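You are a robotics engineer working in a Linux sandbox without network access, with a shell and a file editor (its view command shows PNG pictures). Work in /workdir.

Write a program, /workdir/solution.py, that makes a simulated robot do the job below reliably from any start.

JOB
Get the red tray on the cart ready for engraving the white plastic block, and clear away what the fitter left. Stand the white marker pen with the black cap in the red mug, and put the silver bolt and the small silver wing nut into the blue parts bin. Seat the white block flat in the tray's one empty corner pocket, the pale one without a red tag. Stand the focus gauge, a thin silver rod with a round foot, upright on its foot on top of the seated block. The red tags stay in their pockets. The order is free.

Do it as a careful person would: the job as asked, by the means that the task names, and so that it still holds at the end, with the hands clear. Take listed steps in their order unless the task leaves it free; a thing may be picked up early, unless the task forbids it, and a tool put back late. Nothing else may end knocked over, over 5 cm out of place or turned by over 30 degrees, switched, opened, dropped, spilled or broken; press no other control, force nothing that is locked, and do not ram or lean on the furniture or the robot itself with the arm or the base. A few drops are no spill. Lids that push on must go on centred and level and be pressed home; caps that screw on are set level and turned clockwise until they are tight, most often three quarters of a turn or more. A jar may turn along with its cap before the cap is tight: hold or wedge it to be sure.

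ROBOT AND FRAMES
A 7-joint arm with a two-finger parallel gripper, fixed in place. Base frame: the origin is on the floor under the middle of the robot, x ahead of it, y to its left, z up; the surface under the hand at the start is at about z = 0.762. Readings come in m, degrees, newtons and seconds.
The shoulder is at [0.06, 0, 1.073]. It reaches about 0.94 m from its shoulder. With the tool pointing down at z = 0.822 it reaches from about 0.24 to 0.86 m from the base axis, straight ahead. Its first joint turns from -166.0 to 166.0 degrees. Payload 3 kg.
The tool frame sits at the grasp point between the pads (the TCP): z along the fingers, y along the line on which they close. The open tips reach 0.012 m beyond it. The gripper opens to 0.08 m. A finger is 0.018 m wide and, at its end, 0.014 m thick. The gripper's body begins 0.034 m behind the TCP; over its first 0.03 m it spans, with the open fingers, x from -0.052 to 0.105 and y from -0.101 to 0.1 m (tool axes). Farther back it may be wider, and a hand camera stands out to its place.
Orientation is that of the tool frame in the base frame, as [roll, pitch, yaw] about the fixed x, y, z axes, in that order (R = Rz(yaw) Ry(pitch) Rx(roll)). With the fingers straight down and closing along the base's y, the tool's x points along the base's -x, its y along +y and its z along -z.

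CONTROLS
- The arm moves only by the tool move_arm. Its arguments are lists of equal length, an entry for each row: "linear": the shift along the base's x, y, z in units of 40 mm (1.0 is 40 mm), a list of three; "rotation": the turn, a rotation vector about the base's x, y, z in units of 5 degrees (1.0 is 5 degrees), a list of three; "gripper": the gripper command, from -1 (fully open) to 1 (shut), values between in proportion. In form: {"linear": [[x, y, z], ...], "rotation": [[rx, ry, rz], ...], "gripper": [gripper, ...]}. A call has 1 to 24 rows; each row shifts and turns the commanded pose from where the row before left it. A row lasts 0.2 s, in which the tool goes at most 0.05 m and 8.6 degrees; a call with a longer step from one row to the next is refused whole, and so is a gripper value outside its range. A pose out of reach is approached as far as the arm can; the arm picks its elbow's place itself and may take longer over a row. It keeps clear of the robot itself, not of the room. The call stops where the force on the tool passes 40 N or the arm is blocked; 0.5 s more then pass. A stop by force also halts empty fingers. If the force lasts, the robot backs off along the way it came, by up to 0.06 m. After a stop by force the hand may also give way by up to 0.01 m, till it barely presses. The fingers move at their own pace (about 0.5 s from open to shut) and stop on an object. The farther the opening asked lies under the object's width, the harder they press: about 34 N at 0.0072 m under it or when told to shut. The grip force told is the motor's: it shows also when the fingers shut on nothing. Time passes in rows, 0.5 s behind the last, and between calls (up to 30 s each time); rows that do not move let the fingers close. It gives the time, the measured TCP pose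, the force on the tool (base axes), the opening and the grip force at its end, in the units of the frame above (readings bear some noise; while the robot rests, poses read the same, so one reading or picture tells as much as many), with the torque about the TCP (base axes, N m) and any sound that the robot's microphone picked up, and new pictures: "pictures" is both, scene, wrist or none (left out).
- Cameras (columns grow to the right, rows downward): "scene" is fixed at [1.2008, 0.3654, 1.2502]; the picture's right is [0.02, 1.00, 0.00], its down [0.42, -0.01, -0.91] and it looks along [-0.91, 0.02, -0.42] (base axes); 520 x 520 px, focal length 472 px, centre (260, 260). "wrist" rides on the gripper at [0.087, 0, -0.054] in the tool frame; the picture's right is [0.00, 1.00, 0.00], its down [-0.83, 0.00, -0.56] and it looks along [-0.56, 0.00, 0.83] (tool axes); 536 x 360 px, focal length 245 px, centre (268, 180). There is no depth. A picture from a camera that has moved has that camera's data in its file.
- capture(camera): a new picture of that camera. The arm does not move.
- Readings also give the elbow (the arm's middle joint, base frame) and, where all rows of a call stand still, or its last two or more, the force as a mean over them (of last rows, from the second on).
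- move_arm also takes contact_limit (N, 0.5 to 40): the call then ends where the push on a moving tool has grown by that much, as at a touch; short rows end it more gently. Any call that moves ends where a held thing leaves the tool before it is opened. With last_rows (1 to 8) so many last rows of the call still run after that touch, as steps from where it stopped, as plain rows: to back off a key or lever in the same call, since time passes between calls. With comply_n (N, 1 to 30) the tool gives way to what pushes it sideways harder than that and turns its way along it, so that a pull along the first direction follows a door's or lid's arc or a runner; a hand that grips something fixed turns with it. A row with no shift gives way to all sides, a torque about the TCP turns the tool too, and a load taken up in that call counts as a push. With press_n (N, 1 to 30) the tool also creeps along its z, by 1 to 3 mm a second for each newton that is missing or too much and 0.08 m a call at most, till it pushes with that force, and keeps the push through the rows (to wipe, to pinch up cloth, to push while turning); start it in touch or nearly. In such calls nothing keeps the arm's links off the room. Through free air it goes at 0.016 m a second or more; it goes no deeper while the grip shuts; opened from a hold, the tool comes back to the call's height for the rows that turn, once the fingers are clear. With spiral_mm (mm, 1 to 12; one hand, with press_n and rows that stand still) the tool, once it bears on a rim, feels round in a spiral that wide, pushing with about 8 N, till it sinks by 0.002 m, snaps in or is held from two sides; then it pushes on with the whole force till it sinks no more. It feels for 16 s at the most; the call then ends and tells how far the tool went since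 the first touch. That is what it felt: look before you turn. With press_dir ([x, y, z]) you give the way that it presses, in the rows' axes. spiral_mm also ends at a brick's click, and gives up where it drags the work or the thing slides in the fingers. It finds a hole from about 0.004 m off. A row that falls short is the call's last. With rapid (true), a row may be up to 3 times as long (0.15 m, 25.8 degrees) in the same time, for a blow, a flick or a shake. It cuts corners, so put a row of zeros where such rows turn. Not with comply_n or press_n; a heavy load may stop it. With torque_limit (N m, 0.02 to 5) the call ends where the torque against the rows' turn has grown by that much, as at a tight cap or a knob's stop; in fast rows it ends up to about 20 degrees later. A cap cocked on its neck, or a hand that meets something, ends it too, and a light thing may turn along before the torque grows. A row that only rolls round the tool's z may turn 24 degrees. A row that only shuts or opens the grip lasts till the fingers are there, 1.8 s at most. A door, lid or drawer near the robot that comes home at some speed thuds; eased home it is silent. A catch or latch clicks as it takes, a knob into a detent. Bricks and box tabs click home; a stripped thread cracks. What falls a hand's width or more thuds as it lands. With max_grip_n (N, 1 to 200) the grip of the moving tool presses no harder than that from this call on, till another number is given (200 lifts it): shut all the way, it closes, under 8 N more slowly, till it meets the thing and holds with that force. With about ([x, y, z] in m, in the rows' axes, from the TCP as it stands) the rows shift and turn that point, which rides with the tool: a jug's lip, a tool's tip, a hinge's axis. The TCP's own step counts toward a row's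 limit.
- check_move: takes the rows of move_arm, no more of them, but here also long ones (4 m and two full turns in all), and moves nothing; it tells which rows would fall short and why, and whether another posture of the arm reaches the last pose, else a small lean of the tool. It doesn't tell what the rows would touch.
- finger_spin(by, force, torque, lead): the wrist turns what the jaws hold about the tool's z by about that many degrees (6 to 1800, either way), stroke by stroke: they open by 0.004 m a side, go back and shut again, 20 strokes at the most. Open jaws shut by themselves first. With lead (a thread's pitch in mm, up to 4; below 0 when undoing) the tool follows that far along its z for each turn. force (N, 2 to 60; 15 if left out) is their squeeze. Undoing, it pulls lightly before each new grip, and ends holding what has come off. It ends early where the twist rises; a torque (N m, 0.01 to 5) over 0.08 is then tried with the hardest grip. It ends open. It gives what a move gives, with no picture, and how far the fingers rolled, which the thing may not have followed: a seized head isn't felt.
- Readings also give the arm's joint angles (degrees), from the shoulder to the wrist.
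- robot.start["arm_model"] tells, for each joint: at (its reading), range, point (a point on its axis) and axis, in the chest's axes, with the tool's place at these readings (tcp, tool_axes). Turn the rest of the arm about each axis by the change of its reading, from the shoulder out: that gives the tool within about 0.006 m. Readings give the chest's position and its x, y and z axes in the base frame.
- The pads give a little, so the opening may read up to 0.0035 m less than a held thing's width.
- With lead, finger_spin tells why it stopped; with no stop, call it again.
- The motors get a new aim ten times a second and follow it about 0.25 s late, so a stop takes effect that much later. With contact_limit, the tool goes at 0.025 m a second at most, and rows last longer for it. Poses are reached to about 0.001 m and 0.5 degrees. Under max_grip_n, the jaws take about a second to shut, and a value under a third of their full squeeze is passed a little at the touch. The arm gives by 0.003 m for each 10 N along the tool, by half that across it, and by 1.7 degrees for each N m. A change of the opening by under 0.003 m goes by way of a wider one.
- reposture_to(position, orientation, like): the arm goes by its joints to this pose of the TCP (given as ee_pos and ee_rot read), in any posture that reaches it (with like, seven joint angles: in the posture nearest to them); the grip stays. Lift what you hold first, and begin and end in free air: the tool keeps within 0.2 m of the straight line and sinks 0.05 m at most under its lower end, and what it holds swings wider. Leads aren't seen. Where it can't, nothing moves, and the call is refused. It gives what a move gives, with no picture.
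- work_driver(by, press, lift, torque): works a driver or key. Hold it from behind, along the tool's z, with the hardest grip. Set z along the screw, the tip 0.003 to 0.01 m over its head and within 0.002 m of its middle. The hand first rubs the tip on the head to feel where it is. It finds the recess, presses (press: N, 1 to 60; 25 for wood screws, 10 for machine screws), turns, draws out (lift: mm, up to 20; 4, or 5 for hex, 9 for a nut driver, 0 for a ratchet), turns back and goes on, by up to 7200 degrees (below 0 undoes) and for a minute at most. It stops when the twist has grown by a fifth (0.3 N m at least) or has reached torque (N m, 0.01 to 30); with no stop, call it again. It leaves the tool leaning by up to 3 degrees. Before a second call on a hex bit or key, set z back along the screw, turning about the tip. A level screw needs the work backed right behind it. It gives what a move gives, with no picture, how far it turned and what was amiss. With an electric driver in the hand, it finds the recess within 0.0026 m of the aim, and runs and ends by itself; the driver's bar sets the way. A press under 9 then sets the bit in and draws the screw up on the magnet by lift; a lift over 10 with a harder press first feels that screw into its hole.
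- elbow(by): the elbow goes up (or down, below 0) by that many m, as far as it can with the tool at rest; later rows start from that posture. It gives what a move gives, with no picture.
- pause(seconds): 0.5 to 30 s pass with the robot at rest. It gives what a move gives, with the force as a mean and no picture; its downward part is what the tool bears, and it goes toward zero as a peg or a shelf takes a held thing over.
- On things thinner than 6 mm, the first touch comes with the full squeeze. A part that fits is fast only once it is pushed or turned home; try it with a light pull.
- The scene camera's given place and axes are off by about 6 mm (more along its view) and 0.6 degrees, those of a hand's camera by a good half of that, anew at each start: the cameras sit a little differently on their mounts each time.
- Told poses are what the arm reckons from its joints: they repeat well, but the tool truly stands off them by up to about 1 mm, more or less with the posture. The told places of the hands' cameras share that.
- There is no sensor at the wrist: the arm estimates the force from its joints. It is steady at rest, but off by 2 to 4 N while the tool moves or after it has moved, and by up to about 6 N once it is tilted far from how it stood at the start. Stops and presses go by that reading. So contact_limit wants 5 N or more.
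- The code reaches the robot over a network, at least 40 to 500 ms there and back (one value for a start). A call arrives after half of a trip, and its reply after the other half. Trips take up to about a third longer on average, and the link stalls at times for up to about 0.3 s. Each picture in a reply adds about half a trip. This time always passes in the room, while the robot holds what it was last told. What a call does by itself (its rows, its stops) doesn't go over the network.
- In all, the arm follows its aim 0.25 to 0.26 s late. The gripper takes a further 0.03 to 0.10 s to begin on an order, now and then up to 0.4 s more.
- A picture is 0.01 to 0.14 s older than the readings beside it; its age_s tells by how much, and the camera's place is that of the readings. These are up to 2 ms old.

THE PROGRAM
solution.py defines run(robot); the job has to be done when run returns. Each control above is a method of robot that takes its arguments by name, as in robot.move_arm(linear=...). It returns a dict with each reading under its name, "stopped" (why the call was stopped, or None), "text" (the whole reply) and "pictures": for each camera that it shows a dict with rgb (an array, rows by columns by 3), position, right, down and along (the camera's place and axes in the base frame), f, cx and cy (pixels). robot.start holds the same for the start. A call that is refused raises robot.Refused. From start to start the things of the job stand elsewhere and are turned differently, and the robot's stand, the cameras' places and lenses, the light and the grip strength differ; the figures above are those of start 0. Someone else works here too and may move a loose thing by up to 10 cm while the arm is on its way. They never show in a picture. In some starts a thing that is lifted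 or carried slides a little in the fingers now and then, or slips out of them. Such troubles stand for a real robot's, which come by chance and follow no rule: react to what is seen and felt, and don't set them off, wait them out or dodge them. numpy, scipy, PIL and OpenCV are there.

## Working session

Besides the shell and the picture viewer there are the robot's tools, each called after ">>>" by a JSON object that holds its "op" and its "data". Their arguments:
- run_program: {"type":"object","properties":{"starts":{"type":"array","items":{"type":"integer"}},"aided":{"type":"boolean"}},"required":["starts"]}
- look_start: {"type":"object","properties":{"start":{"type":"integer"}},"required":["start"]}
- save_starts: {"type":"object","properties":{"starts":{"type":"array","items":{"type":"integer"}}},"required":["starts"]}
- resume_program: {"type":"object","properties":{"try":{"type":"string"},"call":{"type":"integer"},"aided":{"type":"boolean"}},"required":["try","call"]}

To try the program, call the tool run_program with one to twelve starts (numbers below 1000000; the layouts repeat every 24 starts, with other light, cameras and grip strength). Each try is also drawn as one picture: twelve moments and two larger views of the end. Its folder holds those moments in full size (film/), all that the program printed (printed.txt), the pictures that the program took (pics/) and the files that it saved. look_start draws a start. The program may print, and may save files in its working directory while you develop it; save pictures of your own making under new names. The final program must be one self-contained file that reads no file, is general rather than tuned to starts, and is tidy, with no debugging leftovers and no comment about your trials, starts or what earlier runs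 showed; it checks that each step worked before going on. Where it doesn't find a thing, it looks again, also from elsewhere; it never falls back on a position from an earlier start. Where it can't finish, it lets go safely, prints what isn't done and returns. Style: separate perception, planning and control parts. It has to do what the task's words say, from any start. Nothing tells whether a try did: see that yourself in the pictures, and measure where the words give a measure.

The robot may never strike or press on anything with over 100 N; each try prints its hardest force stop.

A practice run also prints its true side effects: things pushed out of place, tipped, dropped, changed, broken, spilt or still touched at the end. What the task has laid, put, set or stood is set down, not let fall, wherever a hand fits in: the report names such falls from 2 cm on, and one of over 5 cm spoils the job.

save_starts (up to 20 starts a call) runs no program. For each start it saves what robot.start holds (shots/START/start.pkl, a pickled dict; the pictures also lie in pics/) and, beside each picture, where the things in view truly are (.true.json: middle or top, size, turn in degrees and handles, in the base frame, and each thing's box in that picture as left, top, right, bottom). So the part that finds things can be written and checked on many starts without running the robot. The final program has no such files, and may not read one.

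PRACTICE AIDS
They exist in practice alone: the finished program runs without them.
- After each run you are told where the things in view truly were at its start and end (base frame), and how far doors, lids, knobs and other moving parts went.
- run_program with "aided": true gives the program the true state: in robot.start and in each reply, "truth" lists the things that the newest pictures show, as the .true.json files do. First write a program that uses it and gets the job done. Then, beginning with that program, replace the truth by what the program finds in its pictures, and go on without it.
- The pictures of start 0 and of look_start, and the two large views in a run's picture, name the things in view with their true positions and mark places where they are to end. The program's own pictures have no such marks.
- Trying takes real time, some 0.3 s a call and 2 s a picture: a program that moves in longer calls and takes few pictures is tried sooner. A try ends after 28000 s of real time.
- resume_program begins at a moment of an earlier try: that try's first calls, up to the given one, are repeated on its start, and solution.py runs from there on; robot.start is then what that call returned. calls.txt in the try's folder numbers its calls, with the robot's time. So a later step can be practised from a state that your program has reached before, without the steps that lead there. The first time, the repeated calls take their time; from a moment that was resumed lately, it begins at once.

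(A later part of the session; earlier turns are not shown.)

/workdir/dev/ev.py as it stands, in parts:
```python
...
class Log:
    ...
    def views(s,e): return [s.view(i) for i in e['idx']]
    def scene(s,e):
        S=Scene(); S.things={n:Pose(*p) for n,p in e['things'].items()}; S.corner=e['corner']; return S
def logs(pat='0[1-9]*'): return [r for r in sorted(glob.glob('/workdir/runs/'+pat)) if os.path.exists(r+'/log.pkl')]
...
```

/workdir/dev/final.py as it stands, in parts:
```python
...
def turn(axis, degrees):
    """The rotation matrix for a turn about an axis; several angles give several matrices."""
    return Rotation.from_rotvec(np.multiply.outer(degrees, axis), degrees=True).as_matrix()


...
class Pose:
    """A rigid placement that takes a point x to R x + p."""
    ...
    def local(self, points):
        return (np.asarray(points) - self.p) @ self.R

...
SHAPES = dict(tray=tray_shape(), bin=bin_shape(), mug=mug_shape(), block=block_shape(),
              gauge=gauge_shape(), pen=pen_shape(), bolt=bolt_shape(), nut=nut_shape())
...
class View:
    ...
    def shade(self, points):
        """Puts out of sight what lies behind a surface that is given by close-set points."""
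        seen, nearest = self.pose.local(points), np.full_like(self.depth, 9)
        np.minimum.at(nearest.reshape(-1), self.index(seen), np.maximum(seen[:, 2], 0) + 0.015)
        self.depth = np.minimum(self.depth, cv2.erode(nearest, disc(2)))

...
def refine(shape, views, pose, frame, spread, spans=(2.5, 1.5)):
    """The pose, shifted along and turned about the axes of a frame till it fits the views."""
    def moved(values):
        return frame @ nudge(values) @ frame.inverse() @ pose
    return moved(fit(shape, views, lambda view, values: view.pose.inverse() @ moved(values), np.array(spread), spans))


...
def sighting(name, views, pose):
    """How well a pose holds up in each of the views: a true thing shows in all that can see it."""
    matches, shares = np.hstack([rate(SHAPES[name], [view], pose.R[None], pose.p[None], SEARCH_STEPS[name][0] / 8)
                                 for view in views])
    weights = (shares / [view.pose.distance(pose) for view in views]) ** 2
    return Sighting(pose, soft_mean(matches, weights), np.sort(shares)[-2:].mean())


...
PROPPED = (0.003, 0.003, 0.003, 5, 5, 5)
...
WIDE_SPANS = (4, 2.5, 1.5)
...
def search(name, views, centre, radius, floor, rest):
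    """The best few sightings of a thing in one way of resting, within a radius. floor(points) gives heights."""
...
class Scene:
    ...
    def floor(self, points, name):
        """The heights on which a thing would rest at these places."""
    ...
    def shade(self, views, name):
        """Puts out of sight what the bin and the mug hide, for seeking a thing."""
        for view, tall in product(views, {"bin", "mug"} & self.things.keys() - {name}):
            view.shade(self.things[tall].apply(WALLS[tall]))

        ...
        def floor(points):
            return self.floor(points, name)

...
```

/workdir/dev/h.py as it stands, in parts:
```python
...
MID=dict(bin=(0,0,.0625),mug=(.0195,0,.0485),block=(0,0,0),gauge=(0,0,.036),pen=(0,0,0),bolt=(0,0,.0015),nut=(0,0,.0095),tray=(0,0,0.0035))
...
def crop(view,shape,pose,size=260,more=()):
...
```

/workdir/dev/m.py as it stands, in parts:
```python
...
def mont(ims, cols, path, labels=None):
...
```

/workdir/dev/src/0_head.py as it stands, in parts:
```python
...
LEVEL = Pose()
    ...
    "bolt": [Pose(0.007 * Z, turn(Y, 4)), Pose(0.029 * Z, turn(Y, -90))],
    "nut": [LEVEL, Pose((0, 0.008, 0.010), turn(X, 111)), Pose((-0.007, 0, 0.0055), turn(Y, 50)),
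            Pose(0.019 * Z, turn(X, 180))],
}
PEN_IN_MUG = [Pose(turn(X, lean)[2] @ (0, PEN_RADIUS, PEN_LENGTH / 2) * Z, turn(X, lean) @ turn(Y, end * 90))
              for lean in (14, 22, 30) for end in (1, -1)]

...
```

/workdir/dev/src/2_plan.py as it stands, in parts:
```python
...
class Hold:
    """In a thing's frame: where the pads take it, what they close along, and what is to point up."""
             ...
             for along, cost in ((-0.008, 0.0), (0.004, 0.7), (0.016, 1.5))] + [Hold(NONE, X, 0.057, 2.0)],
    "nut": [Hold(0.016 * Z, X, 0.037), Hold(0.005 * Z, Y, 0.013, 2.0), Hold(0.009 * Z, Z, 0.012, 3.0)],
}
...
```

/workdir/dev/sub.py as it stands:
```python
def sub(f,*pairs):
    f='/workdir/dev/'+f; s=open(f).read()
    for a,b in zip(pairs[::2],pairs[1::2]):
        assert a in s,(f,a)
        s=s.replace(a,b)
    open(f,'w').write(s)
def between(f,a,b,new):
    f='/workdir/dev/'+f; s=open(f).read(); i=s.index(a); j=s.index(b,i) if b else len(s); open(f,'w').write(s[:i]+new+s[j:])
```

>>> {"op": "run_program", "data": {"starts": [38,39,40,41,44,45,47,48,59,70], "aided": true}}

```text
start 38: the program ran to its end; ended at 497 s after 393 calls; force stops 0; side effects: none; picture: runs/016_start38/film.png
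truly, at the start (base frame, m): marker pen middle [0.607, 0.187, 0.778], turned -90.0 degrees; red mug middle [0.397, 0.324, 0.811], turned 93.0 degrees; bolt middle [0.789, 0.011, 0.778], turned -90.0 degrees; parts bin middle [0.378, -0.365, 0.824], turned 40.0 degrees; wing nut middle [0.792, 0.205, 0.779], turned -90.0 degrees; white plastic block middle [0.373, -0.007, 0.769], turned 6.0 degrees; red tray corner pocket top [0.646, -0.017, 0.766], turned -87.0 degrees; focus gauge middle [0.494, 0.024, 0.798], turned -46.0 degrees
truly, at the end (base frame, m): marker pen middle [0.387, 0.297, 0.833], turned -139.0 degrees; red mug middle [0.397, 0.324, 0.811], turned 93.0 degrees; parts bin middle [0.378, -0.365, 0.824], turned 40.0 degrees; white plastic block middle [0.647, -0.017, 0.773], turned 94.0 degrees; red tray corner pocket top [0.646, -0.017, 0.766], turned -87.0 degrees; focus gauge middle [0.647, -0.017, 0.817], turned -45.0 degrees; red tag blank middle [0.701, -0.014, 0.768], turned -87.0 degrees; red tag blank middle [0.641, 0.065, 0.768], turned -87.0 degrees; red tag blank middle [0.696, 0.068, 0.768], turned -87.0 degrees; red tag blank middle [0.778, -0.009, 0.768], turned -87.0 degrees; red tag blank middle [0.773, 0.073, 0.768], turned -87.0 degrees; red tray middle [0.732, 0.112, 0.765], turned -87.0 degrees; red tag blank middle [0.833, -0.006, 0.768], turned -87.0 degrees; red tag blank middle [0.636, 0.147, 0.768], turned -87.0 degrees; red tag blank middle [0.691, 0.151, 0.768], turned -87.0 degrees; red tag blank middle [0.828, 0.076, 0.768], turned -87.0 degrees
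pocket [ 0.2 -0.1  0.1] <bin 0.72 e2><mug 0.37 e1><block 0.69 e1><pen 0.67 e2><gauge 0.60 e1><bolt 0.42 e1><nut 0.41 e1>
PICK bolt w9 p10 g8.4 <bolt 0.38 e2>
PICK nut w37 p0 g36.6 <nut 0.23 e1 t91>
PICK pen w18 p33 g19.5 (hand pen d0.0 a0.0 e0>0)<pen 0.56 e4 t90>
PICK block w44 p10 g43.4 (hand block d0.0 a0.0 e1>1)<block 0.79 e1>
PICK gauge w7 p0 g7.7 (hand gauge d0.0 a0.0 e0>0)<gauge 0.45 e0>All done.
pics 63 cpu 58 MB 346

start 39: the program ran to its end; ended at 448 s after 380 calls; force stops 0; side effects: none; picture: runs/016_start39/film.png
truly, at the start (base frame, m): marker pen middle [0.367, 0.562, 0.778], turned -45.0 degrees; red mug middle [0.071, 0.666, 0.811], turned -125.0 degrees; bolt middle [0.621, 0.566, 0.778], turned -45.0 degrees; parts bin middle [0.679, -0.006, 0.824], turned -32.0 degrees; wing nut middle [0.486, 0.705, 0.779], turned -45.0 degrees; white plastic block middle [0.523, 0.291, 0.769], turned -14.0 degrees; red tray corner pocket top [0.54, 0.445, 0.766], turned -42.0 degrees; focus gauge middle [0.423, 0.158, 0.798], turned -170.0 degrees
truly, at the end (base frame, m): marker pen middle [0.091, 0.692, 0.833], turned 55.0 degrees; red mug middle [0.071, 0.666, 0.811], turned -125.0 degrees; bolt middle [0.624, -0.059, 0.774], turned 5.0 degrees; parts bin middle [0.679, -0.006, 0.824], turned -32.0 degrees; white plastic block middle [0.54, 0.445, 0.773], turned -41.0 degrees; red tray corner pocket top [0.54, 0.445, 0.766], turned -41.0 degrees; focus gauge middle [0.54, 0.444, 0.817], turned 180.0 degrees; red tag blank middle [0.478, 0.499, 0.768], turned -41.0 degrees; red tag blank middle [0.576, 0.486, 0.768], turned -41.0 degrees; red tag blank middle [0.515, 0.541, 0.768], turned -41.0 degrees; red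 tag blank middle [0.416, 0.554, 0.768], turned -41.0 degrees; red tag blank middle [0.627, 0.544, 0.768], turned -42.0 degrees; red tray middle [0.509, 0.597, 0.765], turned -41.0 degrees; red tag blank middle [0.565, 0.598, 0.768], turned -42.0 degrees; red tag blank middle [0.453, 0.595, 0.768], turned -41.0 degrees; red tag blank middle [0.664, 0.585, 0.768], turned -41.0 degrees
pocket [-1.9 -0.1  0. ] <bin 0.60 e3><mug 0.42 e1><block 0.78 e1><pen 0.65 e1><gauge 0.59 e2><bolt 0.38 e1><nut 0.32 e3 t6>
PICK bolt w9 p10 g8.9 <bolt 0.42 e1>
PICK nut w37 p10 g36.6 <nut 0.26 e3 t91>
PICK pen w18 p33 g19.6 (hand pen d0.0 a0.0 e1>1)<pen 0.42 e5 t90>
PICK block w44 p0 g43.7 (hand block d0.0 a0.0 e2>2)<block 0.77 e1>
PICK gauge w7 p0 g7.8 (hand gauge d3.7 a0.0 e2>4)<gauge 0.45 e3>All done.
pics 63 cpu 57 MB 348

start 40: the program ran to its end; ended at 502 s after 387 calls; force stops 0; side effects: none; picture: runs/016_start40/film.png
truly, at the start (base frame, m): marker pen middle [0.657, 0.187, 0.778], turned -90.0 degrees; red mug middle [0.339, 0.263, 0.811], turned -117.0 degrees; bolt middle [0.839, 0.011, 0.778], turned -90.0 degrees; parts bin middle [0.531, -0.303, 0.824], turned -21.0 degrees; wing nut middle [0.842, 0.205, 0.779], turned -90.0 degrees; white plastic block middle [0.56, -0.125, 0.769], turned 4.0 degrees; red tray corner pocket top [0.696, -0.017, 0.766], turned -87.0 degrees; focus gauge middle [0.548, 0.096, 0.798], turned 167.0 degrees
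truly, at the end (base frame, m): marker pen middle [0.344, 0.292, 0.833], turned -74.0 degrees; red mug middle [0.339, 0.263, 0.811], turned -117.0 degrees; parts bin middle [0.531, -0.303, 0.824], turned -21.0 degrees; white plastic block middle [0.696, -0.018, 0.773], turned 93.0 degrees; red tray corner pocket top [0.696, -0.017, 0.766], turned -87.0 degrees; focus gauge middle [0.696, -0.019, 0.817], turned 165.0 degrees; red tag blank middle [0.691, 0.065, 0.768], turned -87.0 degrees; red tag blank middle [0.751, -0.014, 0.768], turned -87.0 degrees; red tag blank middle [0.746, 0.068, 0.768], turned -87.0 degrees; red tag blank middle [0.686, 0.147, 0.768], turned -87.0 degrees; red tag blank middle [0.828, -0.009, 0.768], turned -87.0 degrees; red tray middle [0.782, 0.112, 0.765], turned -87.0 degrees; red tag blank middle [0.822, 0.073, 0.768], turned -87.0 degrees; red tag blank middle [0.741, 0.151, 0.768], turned -87.0 degrees; red tag blank middle [0.883, -0.006, 0.768], turned -87.0 degrees; red tag blank middle [0.818, 0.155, 0.768], turned -87.0 degrees
pocket [-1.  -0.9  0.2] <bin 0.73 e3><mug 0.32 e1><block 0.79 e1><pen 0.64 e1><gauge 0.58 e2><bolt 0.33 e1><nut 0.37 e1>
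PICK bolt w9 p10 g8.4 <bolt 0.40 e1>
PICK nut w37 p-10 g36.7 <nut 0.54 e1>
PICK pen w18 p33 g15.8 (hand pen d0.0 a0.0 e1>1)<pen 0.54 e1 t92>
PICK block w72 p-10 g71.5 (hand block d0.0 a0.0 e1>1)<block 0.78 e1>
PICK gauge w7 p0 g7.4 (hand gauge d0.0 a0.0 e2>2)<gauge 0.43 e1>All done.
pics 63 cpu 58 MB 346

start 41: the program ran to its end; ended at 456 s after 382 calls; force stops 0; side effects: none; picture: runs/016_start41/film.png
truly, at the start (base frame, m): marker pen middle [0.332, 0.598, 0.778], turned -45.0 degrees; red mug middle [0.353, 0.442, 0.811], turned 95.0 degrees; bolt middle [0.586, 0.601, 0.778], turned -45.0 degrees; parts bin middle [0.617, 0.142, 0.824], turned 110.0 degrees; wing nut middle [0.45, 0.74, 0.779], turned -45.0 degrees; white plastic block middle [0.478, 0.34, 0.769], turned 73.0 degrees; red tray corner pocket top [0.504, 0.48, 0.766], turned -41.0 degrees; focus gauge middle [0.304, 0.255, 0.798], turned 7.0 degrees
truly, at the end (base frame, m): marker pen middle [0.344, 0.431, 0.833], turned -44.0 degrees; red mug middle [0.353, 0.442, 0.811], turned 95.0 degrees; parts bin middle [0.617, 0.142, 0.824], turned 110.0 degrees; wing nut middle [0.64, 0.198, 0.776], turned 22.0 degrees; white plastic block middle [0.504, 0.48, 0.773], turned 139.0 degrees; red tray corner pocket top [0.504, 0.48, 0.766], turned -41.0 degrees; focus gauge middle [0.504, 0.479, 0.817], turned 15.0 degrees; red tag blank middle [0.541, 0.522, 0.768], turned -41.0 degrees; red tag blank middle [0.442, 0.535, 0.768], turned -41.0 degrees; red tag blank middle [0.479, 0.576, 0.768], turned -41.0 degrees; red tag blank middle [0.592, 0.579, 0.768], turned -41.0 degrees; red tag blank middle [0.53, 0.634, 0.768], turned -42.0 degrees; red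 tray middle [0.474, 0.632, 0.765], turned -41.0 degrees; red tag blank middle [0.628, 0.62, 0.768], turned -41.0 degrees; red tag blank middle [0.381, 0.59, 0.768], turned -41.0 degrees; red tag blank middle [0.417, 0.631, 0.768], turned -41.0 degrees
pocket [ 0.1 -0.5  0.1] <bin 0.67 e2><mug 0.35 e1><block 0.72 e1><pen 0.66 e1><gauge 0.55 e1><bolt 0.47 e1><nut 0.33 e1>
PICK bolt w9 p10 g8.6 <bolt 0.40 e2 t6>
PICK nut w37 p18 g36.9 <nut 0.44 e1>
PICK pen w18 p33 g16.0 (hand pen d0.0 a0.0 e1>1)<pen 0.52 e1 t90>
PICK block w44 p-18 g43.3 (hand block d0.0 a0.0 e1>1)<block 0.80 e1>
PICK gauge w7 p0 g7.4 (hand gauge d0.0 a0.0 e1>1)<gauge 0.41 e0>All done.
pics 63 cpu 57 MB 347

start 44: the program ran to its end; ended at 486 s after 384 calls; force stops 0; side effects: none; picture: runs/016_start44/film.png
truly, at the start (base frame, m): marker pen middle [0.607, 0.138, 0.778], turned -90.0 degrees; red mug middle [0.506, 0.329, 0.811], turned -108.0 degrees; bolt middle [0.789, -0.039, 0.778], turned -90.0 degrees; parts bin middle [0.423, -0.34, 0.824], turned 130.0 degrees; wing nut middle [0.792, 0.155, 0.779], turned -90.0 degrees; white plastic block middle [0.488, 0.023, 0.769], turned -60.0 degrees; red tray corner pocket top [0.646, -0.067, 0.766], turned -87.0 degrees; focus gauge middle [0.382, -0.122, 0.798], turned 155.0 degrees; nut middle [0.352, -0.339, 0.77], turned -92.0 degrees; nut middle [0.372, -0.361, 0.77], turned -131.0 degrees; nut middle [0.326, -0.359, 0.77], turned -139.0 degrees; nut middle [0.415, -0.366, 0.77], turned -126.0 degrees; nut middle [0.346, -0.383, 0.77], turned -127.0 degrees; nut middle [0.393, -0.385, 0.77], turned -121.0 degrees; nut middle [0.436, -0.39, 0.77], turned -92.0 degrees; nut middle [0.366, -0.408, 0.77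], turned -137.0 degrees
truly, at the end (base frame, m): red mug middle [0.506, 0.329, 0.811], turned -108.0 degrees; parts bin middle [0.423, -0.34, 0.824], turned 130.0 degrees; white plastic block middle [0.646, -0.067, 0.773], turned -87.0 degrees; red tray corner pocket top [0.646, -0.067, 0.766], turned -87.0 degrees; focus gauge middle [0.646, -0.067, 0.817], turned 150.0 degrees; red tag blank middle [0.641, 0.015, 0.768], turned -87.0 degrees; red tag blank middle [0.701, -0.064, 0.768], turned -87.0 degrees; red tag blank middle [0.696, 0.018, 0.768], turned -87.0 degrees; red tag blank middle [0.636, 0.097, 0.768], turned -87.0 degrees; red tag blank middle [0.778, -0.059, 0.768], turned -87.0 degrees; red tray middle [0.732, 0.062, 0.765], turned -87.0 degrees; red tag blank middle [0.773, 0.023, 0.768], turned -87.0 degrees; red tag blank middle [0.691, 0.101, 0.768], turned -87.0 degrees; red tag blank middle [0.833, -0.056, 0.768], turned -87.0 degrees; red tag blank middle [0.768, 0.106, 0.768], turned -87.0 degrees; red tag blank middle [0.828, 0.027, 0.768], turned -87.0 degrees
pocket [-0.4  0.1  0.1] <bin 0.61 e1><mug 0.40 e1><block 0.73 e1><pen 0.67 e1><gauge 0.51 e1><bolt 0.49 e1><nut 0.32 e1>
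PICK bolt w9 p10 g8.6 <bolt 0.31 e3>
PICK nut w37 p0 g37.0 <nut 0.20 e2 t97>
PICK pen w18 p33 g19.6 (hand pen d3.6 a0.0 e1>3)<pen 0.41 e1 t90>
PICK block w44 p0 g43.5 (hand block d0.0 a0.0 e1>1)<block 0.69 e1>
PICK gauge w7 p0 g7.8 (hand gauge d0.0 a0.0 e1>1)<gauge 0.43 e1>All done.
pics 63 cpu 57 MB 351

start 45: the program ran to its end; ended at 484 s after 397 calls; force stops 0; side effects: none; picture: runs/016_start45/film.png
truly, at the start (base frame, m): marker pen middle [0.607, 0.188, 0.778], turned -90.0 degrees; red mug middle [0.367, 0.337, 0.811], turned -90.0 degrees; bolt middle [0.789, 0.011, 0.778], turned -90.0 degrees; parts bin middle [0.367, -0.214, 0.824], turned 112.0 degrees; wing nut middle [0.792, 0.205, 0.779], turned -90.0 degrees; white plastic block middle [0.438, 0.012, 0.769], turned -170.0 degrees; red tray corner pocket top [0.646, -0.017, 0.766], turned -87.0 degrees; focus gauge middle [0.446, 0.146, 0.798], turned 110.0 degrees; red tag blank middle [0.636, 0.147, 0.768], turned -87.0 degrees; red tag blank middle [0.631, 0.23, 0.768], turned -87.0 degrees; red tag blank middle [0.641, 0.065, 0.768], turned -87.0 degrees
truly, at the end (base frame, m): marker pen middle [0.355, 0.35, 0.833], turned -138.0 degrees; red mug middle [0.367, 0.337, 0.811], turned -90.0 degrees; parts bin middle [0.367, -0.214, 0.824], turned 112.0 degrees; white plastic block middle [0.647, -0.017, 0.773], turned -87.0 degrees; red tray corner pocket top [0.646, -0.017, 0.766], turned -86.0 degrees; focus gauge middle [0.647, -0.017, 0.817], turned 105.0 degrees; red tag blank middle [0.701, -0.014, 0.768], turned -86.0 degrees; red tag blank middle [0.641, 0.065, 0.768], turned -86.0 degrees; red tag blank middle [0.696, 0.068, 0.768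], turned -86.0 degrees; red tag blank middle [0.778, -0.009, 0.768], turned -86.0 degrees; red tray middle [0.732, 0.112, 0.765], turned -86.0 degrees; red tag blank middle [0.636, 0.147, 0.768], turned -86.0 degrees; red tag blank middle [0.773, 0.073, 0.768], turned -87.0 degrees; red tag blank middle [0.691, 0.151, 0.768], turned -86.0 degrees; red tag blank middle [0.833, -0.006, 0.768], turned -87.0 degrees; red tag blank middle [0.768, 0.156, 0.768], turned -86.0 degrees
pocket [-0.1 -1.   0.1] <bin 0.71 e2><mug 0.40 e1><block 0.73 e1><pen 0.67 e2><gauge 0.54 e0><bolt 0.39 e2><nut 0.39 e1>
PICK bolt w9 p10 g8.7 <bolt 0.41 e4>
PICK nut w37 p0 g36.7 <nut 0.59 e1>
PICK pen w18 p33 g19.3 (hand pen d0.0 a0.0 e1>1)<pen 0.54 e2 t90>
PICK block w44 p0 g43.4 (hand block d0.0 a0.0 e1>1)<block 0.81 e1>
PICK gauge w7 p0 g7.6 (hand gauge d2.7 a0.0 e1>2)<gauge 0.36 e1>All done.
pics 63 cpu 57 MB 348

start 47: the program ran to its end; ended at 569 s after 486 calls; force stops 0; side effects: none; picture: runs/016_start47/film.png
truly, at the start (base frame, m): marker pen middle [0.707, 0.188, 0.778], turned -90.0 degrees; red mug middle [0.453, 0.471, 0.811], turned -55.0 degrees; bolt middle [0.889, 0.011, 0.778], turned -90.0 degrees; parts bin middle [0.531, -0.344, 0.824], turned -40.0 degrees; wing nut middle [0.892, 0.205, 0.779], turned -90.0 degrees; white plastic block middle [0.454, 0.035, 0.769], turned -111.0 degrees; red tray corner pocket top [0.746, -0.017, 0.766], turned -87.0 degrees; focus gauge middle [0.522, -0.121, 0.798], turned 133.0 degrees
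truly, at the end (base frame, m): marker pen middle [0.43, 0.481, 0.833], turned -161.0 degrees; red mug middle [0.453, 0.471, 0.811], turned -55.0 degrees; parts bin middle [0.531, -0.344, 0.824], turned -40.0 degrees; white plastic block middle [0.746, -0.018, 0.773], turned -87.0 degrees; red tray corner pocket top [0.746, -0.017, 0.766], turned -86.0 degrees; focus gauge middle [0.746, -0.019, 0.817], turned 135.0 degrees; red tag blank middle [0.801, -0.014, 0.768], turned -86.0 degrees; red tag blank middle [0.741, 0.065, 0.768], turned -86.0 degrees; red tag blank middle [0.796, 0.068, 0.768], turned -86.0 degrees; red tag blank middle [0.878, -0.01, 0.768], turned -86.0 degrees; red tag blank middle [0.873, 0.073, 0.768], turned -86.0 degrees; red tray middle [0.832, 0.112, 0.765], turned -86.0 degrees; red tag blank middle [0.933, -0.005, 0.768], turned -87.0 degrees; red tag blank middle [0.736, 0.147, 0.768], turned -86.0 degrees; red tag blank middle [0.791, 0.151, 0.768], turned -86.0 degrees; red tag blank middle [0.928, 0.077, 0.768], turned -87.0 degrees
pocket [ 0.6  0.3 -0.1] <bin 0.66 e2><mug 0.42 e1><block 0.77 e1><pen 0.63 e2><gauge 0.58 e1><bolt 0.46 e2><nut 0.37 e1>
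PICK bolt w57 p-10 g56.4 (open 56.4>0.0 stopped in row 4: the held thing left the tool; the commanded pose is now the measured one)the bolt slipped out of the fingers
<gauge 0.52 e1><bolt 0.40 e2>
PICK bolt w57 p-18 g56.8 (open 56.8>0.0 stopped in row 8: the held thing left the tool; the commanded pose is now the measured one)the bolt slipped out of the fingers
<gauge 0.54 e1><bolt 0.39 e3>
PICK bolt w57 p-18 g56.8 <bolt 0.58 e3>
PICK nut w37 p-25 g37.0 <nut 0.59 e1>
PICK pen w18 p33 g19.5 (hand pen d0.0 a0.0 e1>1)<pen 0.54 e1 t87>
PICK block w44 p0 g43.6 (hand block d4.8 a0.0 e5>1)<block 0.79 e1>
PICK gauge w7 p0 g7.6 (hand gauge d0.0 a0.0 e2>2)<gauge 0.42 e2>All done.
pics 79 cpu 72 MB 346

start 48: the program ran to its end; ended at 667 s after 399 calls; force stops 0; side effects: none; picture: runs/016_start48/film.png
truly, at the start (base frame, m): marker pen middle [0.367, 0.562, 0.778], turned -45.0 degrees; red mug middle [0.016, 0.56, 0.811], turned 24.0 degrees; bolt middle [0.621, 0.566, 0.778], turned -45.0 degrees; parts bin middle [0.446, 0.1, 0.824], turned 33.0 degrees; wing nut middle [0.486, 0.705, 0.779], turned -45.0 degrees; white plastic block middle [0.361, 0.298, 0.769], turned 43.0 degrees; red tray corner pocket top [0.54, 0.445, 0.766], turned -42.0 degrees; focus gauge middle [0.213, 0.308, 0.798], turned -21.0 degrees; nut middle [0.382, 0.118, 0.77], turned 154.0 degrees; nut middle [0.395, 0.092, 0.77], turned 171.0 degrees; nut middle [0.405, 0.135, 0.77], turned 143.0 degrees; nut middle [0.364, 0.144, 0.77], turned 157.0 degrees; nut middle [0.421, 0.111, 0.77], turned 138.0 degrees; nut middle [0.384, 0.163, 0.77], turned 127.0 degrees; nut middle [0.431, 0.153, 0.77], turned 132.0 degrees; nut middle [0.411, 0.181, 0.77],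 turned 137.0 degrees
truly, at the end (base frame, m): marker pen middle [-0.01, 0.562, 0.833], turned -49.0 degrees; red mug middle [0.016, 0.56, 0.811], turned 24.0 degrees; parts bin middle [0.446, 0.1, 0.824], turned 33.0 degrees; white plastic block middle [0.54, 0.444, 0.773], turned 138.0 degrees; red tray corner pocket top [0.54, 0.445, 0.766], turned -41.0 degrees; focus gauge middle [0.544, 0.444, 0.817], turned -15.0 degrees; red tag blank middle [0.478, 0.499, 0.768], turned -41.0 degrees; red tag blank middle [0.576, 0.486, 0.768], turned -41.0 degrees; red tag blank middle [0.515, 0.541, 0.768], turned -41.0 degrees; red tag blank middle [0.628, 0.544, 0.768], turned -41.0 degrees; red tag blank middle [0.416, 0.554, 0.768], turned -41.0 degrees; red tray middle [0.509, 0.597, 0.765], turned -41.0 degrees; red tag blank middle [0.566, 0.598, 0.768], turned -41.0 degrees; red tag blank middle [0.453, 0.595, 0.768], turned -41.0 degrees; red tag blank middle [0.664, 0.585, 0.768], turned -41.0 degrees; red tag blank middle [0.504, 0.653, 0.768], turned -41.0 degrees
pocket [-0.7 -0.4 -0.1] <bin 0.80 e2><mug 0.37 e1><block 0.72 e1><pen 0.65 e2><gauge 0.44 e0><bolt 0.42 e1><nut 0.38 e1>
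PICK bolt w9 p10 g8.3 <bolt 0.32 e4>
PICK nut w37 p-10 g36.6 <nut 0.16 e4 t50>
PICK pen w18 p33 g15.8 (hand pen d0.0 a0.0 e1>1)<pen 0.52 e2 t90>
PICK block w72 p0 g71.2 (hand block d0.0 a0.0 e1>1)<block 0.79 e1>
PICK gauge w7 p0 g7.5 (hand gauge d4.7 a4.4 e1>2)<gauge 0.40 e0>All done.
pics 63 cpu 57 MB 348

start 59: the program ran to its end; ended at 518 s after 444 calls; force stops 0; side effects: none; picture: runs/016_start59/film.png
truly, at the start (base frame, m): marker pen middle [0.332, 0.597, 0.778], turned -45.0 degrees; red mug middle [0.175, 0.317, 0.811], turned 146.0 degrees; bolt middle [0.586, 0.601, 0.778], turned -45.0 degrees; parts bin middle [0.487, 0.159, 0.824], turned -57.0 degrees; wing nut middle [0.451, 0.74, 0.779], turned -45.0 degrees; white plastic block middle [0.284, 0.39, 0.769], turned 172.0 degrees; red tray corner pocket top [0.504, 0.48, 0.766], turned -42.0 degrees; focus gauge middle [0.336, 0.199, 0.798], turned 91.0 degrees
truly, at the end (base frame, m): marker pen middle [0.182, 0.296, 0.833], turned 44.0 degrees; red mug middle [0.175, 0.317, 0.811], turned 146.0 degrees; parts bin middle [0.487, 0.159, 0.824], turned -57.0 degrees; white plastic block middle [0.505, 0.479, 0.773], turned 138.0 degrees; red tray corner pocket top [0.504, 0.48, 0.766], turned -41.0 degrees; focus gauge middle [0.506, 0.475, 0.817], turned 120.0 degrees; red tag blank middle [0.443, 0.535, 0.768], turned -41.0 degrees; red tag blank middle [0.479, 0.576, 0.768], turned -41.0 degrees; red tag blank middle [0.541, 0.521, 0.768], turned -41.0 degrees; red tag blank middle [0.381, 0.589, 0.768], turned -41.0 degrees; red tag blank middle [0.417, 0.631, 0.768], turned -41.0 degrees; red tray middle [0.474, 0.632, 0.765], turned -41.0 degrees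; red tag blank middle [0.53, 0.634, 0.768], turned -41.0 degrees; red tag blank middle [0.592, 0.579, 0.768], turned -41.0 degrees; red tag blank middle [0.468, 0.688, 0.768], turned -41.0 degrees; red tag blank middle [0.319, 0.644, 0.768], turned -41.0 degrees
pocket [ 0.7 -0.6  0.1] <bin 0.77 e1><mug 0.29 e1><block 0.75 e1><pen 0.67 e2><gauge 0.49 e1><bolt 0.39 e1><nut 0.32 e1>
PICK bolt w9 p10 g8.6 <bolt 0.34 e4>
PICK nut w37 p18 g36.9 <nut 0.28 e1 t111>
PICK pen w18 p0 g19.2 (hand pen d0.4 a3.7 e1>1)<pen 0.64 e1>
PICK pen w18 p-25 g15.9 (hand pen d0.0 a0.0 e1>1)<pen 0.51 e1 t91>
PICK block w44 p-10 g43.5 (hand block d0.0 a0.0 e1>1)<block 0.79 e1>
PICK gauge w11 p18 g7.6 (hand gauge d4.2 a4.0 e3>5)<gauge 0.40 e0>All done.
pics 70 cpu 97 MB 348

start 70: the program ran to its end; ended at 495 s after 434 calls; force stops 0; side effects: none; picture: runs/016_start70/film.png
truly, at the start (base frame, m): marker pen middle [0.657, 0.087, 0.778], turned -90.0 degrees; red mug middle [0.419, 0.365, 0.811], turned 92.0 degrees; bolt middle [0.839, -0.089, 0.778], turned -90.0 degrees; parts bin middle [0.488, -0.441, 0.824], turned -148.0 degrees; wing nut middle [0.842, 0.105, 0.779], turned -90.0 degrees; white plastic block middle [0.425, -0.063, 0.769], turned 155.0 degrees; red tray corner pocket top [0.696, -0.117, 0.766], turned -87.0 degrees; focus gauge middle [0.584, 0.006, 0.798], turned 112.0 degrees
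truly, at the end (base frame, m): marker pen middle [0.418, 0.357, 0.831], turned -88.0 degrees; red mug middle [0.419, 0.365, 0.811], turned 92.0 degrees; parts bin middle [0.488, -0.441, 0.824], turned -148.0 degrees; white plastic block middle [0.696, -0.118, 0.773], turned 93.0 degrees; red tray corner pocket top [0.696, -0.117, 0.766], turned -87.0 degrees; focus gauge middle [0.695, -0.117, 0.817], turned 105.0 degrees; red tag blank middle [0.751, -0.114, 0.768], turned -87.0 degrees; red tag blank middle [0.691, -0.035, 0.768], turned -87.0 degrees; red tag blank middle [0.746, -0.032, 0.768], turned -87.0 degrees; red tag blank middle [0.828, -0.109, 0.768], turned -87.0 degrees; red tag blank middle [0.823, -0.027, 0.768], turned -87.0 degrees; red tray middle [0.782, 0.012, 0.765], turned -87.0 degrees; red tag blank middle [0.883, -0.106, 0.768], turned -87.0 degrees; red tag blank middle [0.686, 0.047, 0.768], turned -87.0 degrees; red tag blank middle [0.741, 0.051, 0.768], turned -87.0 degrees; red tag blank middle [0.878, -0.024, 0.768], turned -87.0 degrees
pocket [-0.9 -2.   0.2] <bin 0.76 e1><mug 0.33 e2><block 0.75 e1><pen 0.68 e2><gauge 0.57 e1><bolt 0.35 e2><nut 0.38 e3>
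PICK bolt w9 p10 g8.7 <bolt 0.37 e3 t7>
PICK nut w37 p0 g36.8 <nut 0.23 e2 t93>
PICK pen w18 p33 g16.0 (hand pen d2.2 a2.6 e1>2)<pen 0.52 e4 t90>
PICK block w44 p0 !!MOVED block 82mm!![doubt block e83]the block may have been moved
<block 0.70 e1><block 0.74 e1>
PICK block w44 p0 g43.4 (hand block d0.0 a0.0 e1>1)<block 0.83 e2>
PICK gauge w7 p0 g7.6 (hand gauge d3.0 a2.8 e1>1)<gauge 0.34 e1>All done.
pics 71 cpu 59 MB 350
```

```bash
cd /workdir/dev; export OMP_NUM_THREADS=1 OPENBLAS_NUM_THREADS=1; cat > t.py <<'EOF'
from ev import *
ims=[];lab=[]
for r in ('016_start48','016_start44','016_start38','016_start70','015_start33','015_start26','015_start30','016_start39'):
    L=Log(r); e=[e for e in L.events if e['kind']=='inspect' and e['name']=='nut'][1]; T=e['truth']['nut']; P=Pose(*e['result'][0]); B=Pose(*e['things']['bin'])
    print(r,T['tilt'],T['yaw'],T['centre'][2],B.local(T['centre']).round(3),'bolt',B.local(e['truth']['bolt']['centre']).round(3))
    for v in L.views(e):
        v.rgb=np.clip(v.rgb*1.3,0,255).astype('u1'); ims.append(crop(v,SHAPES['nut'],P,260)); lab.append(f"{r[-7:]} {e['result'][1]:.2f}")
mont(ims,6,'a.png',lab)
EOF
python t.py
```

```text
016_start48 50 -37.0 0.777 [-0.058 -0.046  0.015] bolt [-0.025 -0.065  0.009]
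016_start44 90 -139.0 0.772 [-0.059 -0.034  0.01 ] bolt [ 0.019 -0.077  0.011]
016_start38 90 -61.0 0.772 [ 0.056 -0.028  0.01 ] bolt [ 0.016 -0.082  0.011]
016_start70 90 -59.0 0.772 [-0.06  -0.032  0.01 ] bolt [-0.028 -0.062  0.011]
015_start33 72 158.0 0.776 [ 0.054 -0.047  0.014] bolt [ 0.024 -0.062  0.01 ]
015_start26 50 -66.0 0.777 [-0.037 -0.02   0.015] bolt [-0.02 -0.07  0.01]
015_start30 90 -107.0 0.772 [ 0.057 -0.036  0.01 ] bolt [ 0.025 -0.063  0.01 ]
016_start39 90 -116.0 0.772 [ 0.058 -0.034  0.01 ] bolt [-0.018 -0.076  0.012]
```

View /workdir/dev/a.png

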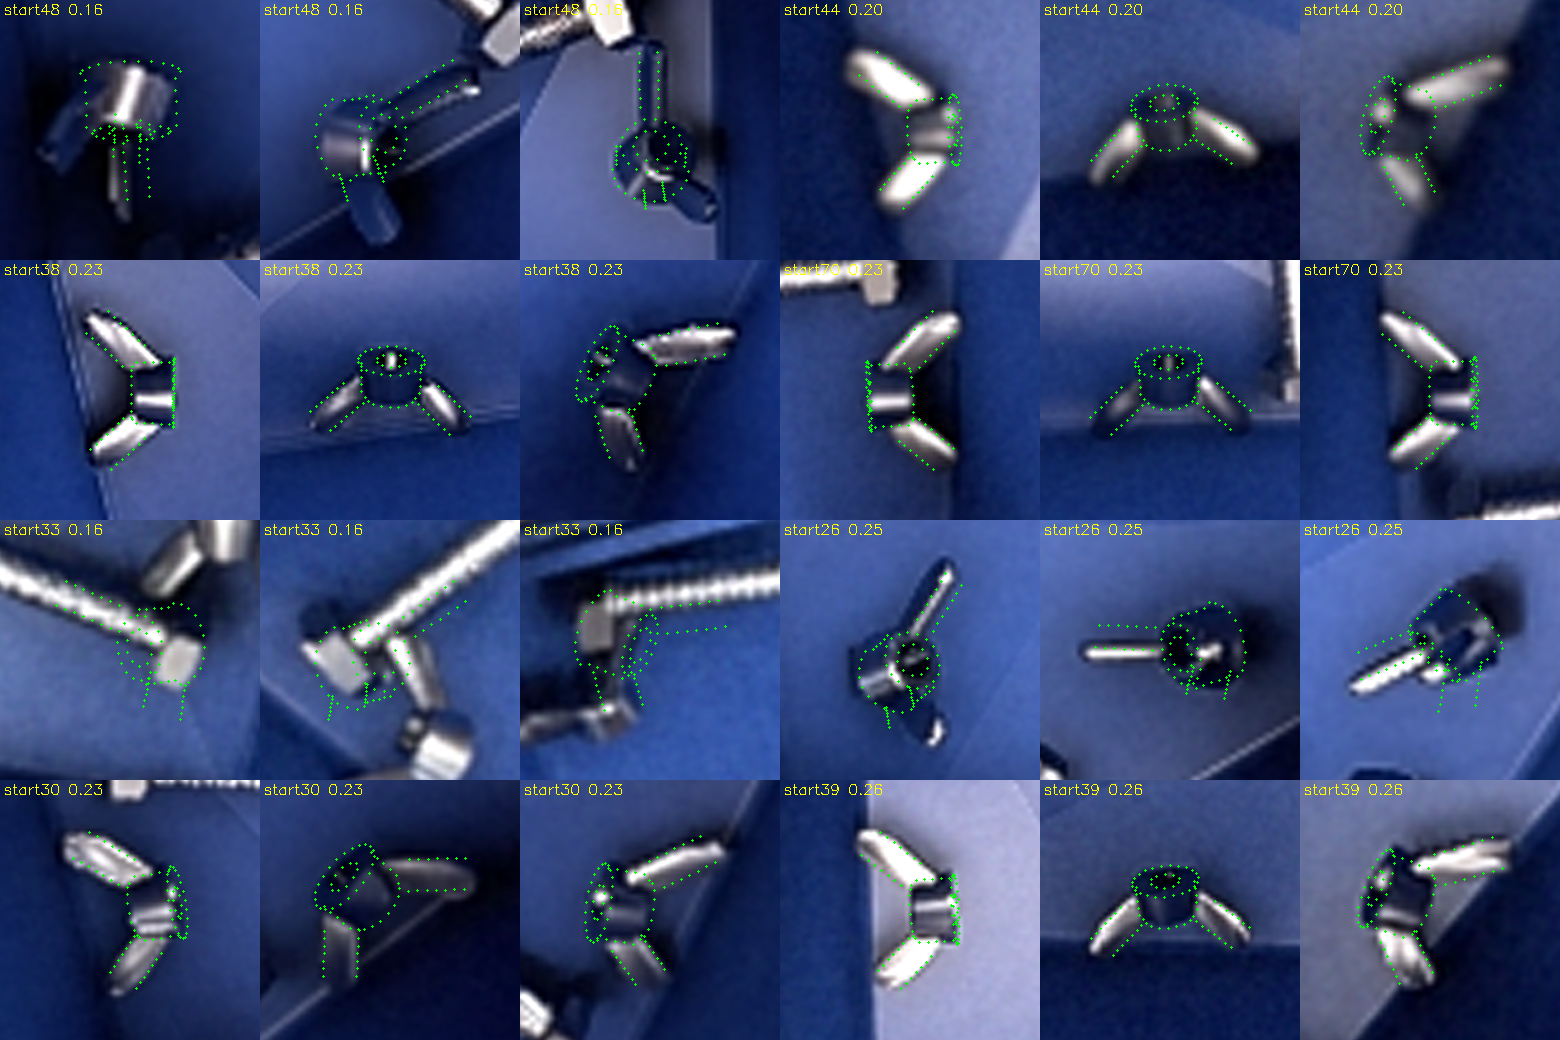

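```bash
cd /workdir/dev; export OMP_NUM_THREADS=1 OPENBLAS_NUM_THREADS=1; cat > t.py <<'EOF'
from ev import *
for r in logs():
    L=Log(r); done=set()
    for i,e in enumerate(L.events):
        if e['kind']=='inspect' and e['name']=='nut' and 'nut' in e['truth']:
            T=e['truth']['nut']; c=np.array(T['centre']); key=tuple(c)
            if np.hypot(*(c-e['centre'])[:2])>.06 or key in done or T['tilt']<5: continue
            done.add(key); S=L.scene(e); fl=S.floor(c[None],'nut')[0]; print(L.name,i,'tilt',T['tilt'],'h %.1f'%((c[2]-fl)*1000),end=' ')
            if 35<T['tilt']<80:
                V=L.views(e); S.shade(V,'nut'); out=[]
                for tw in range(0,180,15):
                    R=turn(Y,T['tilt'])@turn(Z,tw); rest=Pose((c[2]-fl)*Z-R@MID['nut'],R)
                    f=max(search('nut',V,c,.006,lambda p:np.full(len(p),fl),rest),key=lambda f:f.score,default=None)
                    if f: out.append((f.score,tw,f.pose))
                s,tw,P=max(out,key=lambda o:o[0]); P=refine(SHAPES['nut'],V,P,Pose(P.p),PROPPED,WIDE_SPANS)
                print(f'best {s:.2f} tw {tw} refined {sighting("nut",V,P).score:.2f} up',P.R[2].round(2),'z %.1f'%((P.p[2]-fl)*1000),end='')
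            print()
EOF
python t.py
```

```text
010_start9 26 tilt 114 h 5.0 
011_start11 34 tilt 50 h 11.0 best 0.30 tw 30 refined 0.31 up [-0.64  0.37  0.68] z 3.9
011_start20 25 tilt 114 h 5.0 
011_start21 29 tilt 103 h 6.0 
012_start37 25 tilt 114 h 5.0 
012_start42 25 tilt 114 h 5.0 
012_start43 32 tilt 114 h 5.0 
012_start43 41 tilt 114 h 5.0 
012_start46 24 tilt 114 h 5.0 
012_start46 30 tilt 90 h 6.0 
012_start46 36 tilt 114 h 5.0 
014_start25 25 tilt 114 h 5.0 
014_start26 25 tilt 114 h 5.0 
014_start27 25 tilt 50 h 11.0 best 0.36 tw 30 refined 0.36 up [-0.67  0.41  0.62] z 4.9
014_start28 25 tilt 69 h 10.0 best 0.34 tw 45 refined 0.34 up [-0.65  0.65  0.39] z 7.1
014_start29 25 tilt 50 h 11.0 best 0.26 tw 150 refined 0.25 up [0.68 0.38 0.63] z 5.0
014_start46 30 tilt 114 h 5.0 
014_start46 38 tilt 114 h 5.0 
014_start46 50 tilt 114 h 5.0 
014_start46 176 tilt 114 h 5.0 
015_start26 25 tilt 50 h 11.0 best 0.40 tw 30 refined 0.38 up [-0.7   0.32  0.64] z 3.7
015_start30 25 tilt 90 h 6.0 
015_start31 26 tilt 114 h 5.0 
015_start32 25 tilt 90 h 6.0 
015_start33 25 tilt 72 h 10.0 best 0.25 tw 120 refined 0.27 up [0.46 0.8  0.39] z 8.0
015_start34 25 tilt 90 h 6.0 
015_start35 28 tilt 69 h 10.0 best 0.40 tw 45 refined 0.42 up [-0.57  0.72  0.4 ] z 8.3
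016_start38 25 tilt 90 h 6.0 
016_start39 25 tilt 90 h 6.0 
016_start44 25 tilt 90 h 6.0 
016_start48 25 tilt 50 h 11.0 best 0.25 tw 30 refined 0.25 up [-0.7   0.44  0.57] z 5.3
016_start59 25 tilt 105 h 6.0 
016_start70 25 tilt 90 h 6.0 
```

```bash
cd /workdir/dev; export OMP_NUM_THREADS=1 OPENBLAS_NUM_THREADS=1; python - <<'EOF'
from sub import *
between('src/0_head.py','    "nut": [LEVEL, Pose','}\nPEN_IN_MUG','''    "nut": [LEVEL] + [Pose((-0.008, 0, height), turn(Y, lean) @ turn(Z, twist)) for lean, twist, height in (
        (111, 90, 0.010), (90, 90, 0.0065), (69, 45, 0.007), (69, -45, 0.007), (50, 30, 0.0045), (50, -30, 0.0045))],
''')
sub('src/2_plan.py','Hold(0.009 * Z, Z, 0.012, 3.0)],','''Hold(0.009 * Z, Z, 0.012, 3.0)] + [
        Hold(0.005 * Z, turn(Z, across) @ Y, 0.016, 2.5) for across in (40, -40)],''')
EOF
cat drop_test.py; python bench.py v4 nut
```

```text
from plan_test import *
rng=np.random.default_rng(1)
for n,ri in eval(sys.argv[1]):
    res=[]; t0=time.time()
    for s in list(range(24))*2:
        d,S,P=layout(s); now=Pose(d['ee_pos'],hand_turn(0))
        for m in HOMES:
            if m==n: break
            if m=='block': S.things[m]=S.pocket.raised(.0075)
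            else: del S.things[m]
        a=S.things.pop(n).p; b=S.pocket.p if n in('block','gauge') else S.things[HOMES[n]].p
        while 1:
            p=a+(b-a)*rng.random()+rng.normal(0,.02,3); p[2]=S.floor(p[None],n)[0]
            pose=Pose(p,turn(Z,rng.random()*360))@RESTS[n][ri]
            if S.gaps(pose.apply(surface(SOLIDS[n],.005))).min()>0.001 and not S.over('bin',BIN_SIZE,p) and not S.over('block',BLOCK_SIZE,p) and np.hypot(*(p-S.things['mug'].p)[:2])>.04: break
        S.things[n]=pose
        g,pl,k=plan(P,n,now)
        near=min((S.gaps(pose.p[None],[o for o in S.things if o!=m])[0],m) for m in S.things if m!=n)
        res.append(g is not None)
        if not g: print('  ',n,s,'k',k,near[1],round(near[0],3),'r',round(P.kinematics.radius(p),2))
        elif n=='gauge': print(f'[{k} {tl(g):.0f}>{tl(pl):.0f}]',end='')
    print(n,ri,np.mean(res).round(2),round((time.time()-t0)/len(res),1),flush=True)
nut TRUE  tray 37 med 0.37 | 0.30@15s33:7 0.31@16s59:7 0.32@14s27:7 0.32@16s39:7 0.33@16s41:7 0.33@12s42:7 0.33@16s44:7
nut TRUE  cart 14 med 0.37 | 0.29@12s46:30 0.30@14s46:138 0.32@14s46:56 0.35@12s46:23 0.35@14s46:53 0.36@12s46:37 0.37@12s46:24
nut TRUE  bin 36 med 0.32 | 0.22@16s44:25 0.22@15s33:25 0.23@16s48:25 0.24@14s29:25 0.25@12s37:25 0.25@16s70:25 0.25@12s42:25
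nut false tray 51 med 0.17 | 0.23@15s30:6 0.21@14s29:6 0.21@12s43:6 0.21@14s28:6 0.21@12s46:6 0.21@11s20:6 0.20@14s46:6
nut false cart 66 med 0.15 | 0.21@14s26:45 0.21@15s35:3 0.20@10s0:24 0.20@14s29:3 0.19@12s46:63 0.18@14s26:3 0.18@12s43:51
nut false bin 11 med 0.17 | 0.22@16s47:30 0.20@10s9:3 0.20@12s42:27 0.19@15s35:54 0.18@15s31:33 0.17@12s43:24 0.17@11s11:24
271s
```

```bash
cd /workdir/dev; export OMP_NUM_THREADS=1 OPENBLAS_NUM_THREADS=1; timeout 560 python drop_test.py "[('nut',1),('nut',3),('nut',5),('bolt',0)]" > o0.txt & timeout 560 python drop_test.py "[('gauge',1),('pen',0),('block',0)]" > o1.txt; wait; cat o0.txt o1.txt
```

```text
   nut 2 k -1 bin 0.012 r 0.63
   nut 5 k -1 block 0.014 r 0.53
nut 1 0.96 3.2
   nut 0 k -1 bin 0.018 r 0.45
nut 3 0.98 2.5
[0 40>-58][0 40>-58][0 40>-58][0 40>-58][0 40>-58][0 40>-58][0 40>-58][1 -10>-10][0 40>-58][0 40>-58][0 40>-58][0 40>-58][0 40>-58][0 40>-58][0 40>-58][0 40>-58][0 40>-58][0 47>-51][0 40>-58][1 0>0][0 40>-58][0 40>-58][1 0>0][0 40>-58][0 40>-58][0 40>-58][0 40>-58][1 0>-0][0 40>-58][0 40>-58][0 40>-58][0 40>-58][0 40>-58][0 40>-58][0 40>-58][0 40>-58][0 40>-58][1 -10>-10][0 40>-58][0 40>-58][0 40>-58][0 40>-58][0 40>-58][1 25>25][0 40>-58][1 0>0][0 40>-58][0 40>-58]gauge 1 1.0 1.1
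pen 0 1.0 1.0
block 0 1.0 0.3
```

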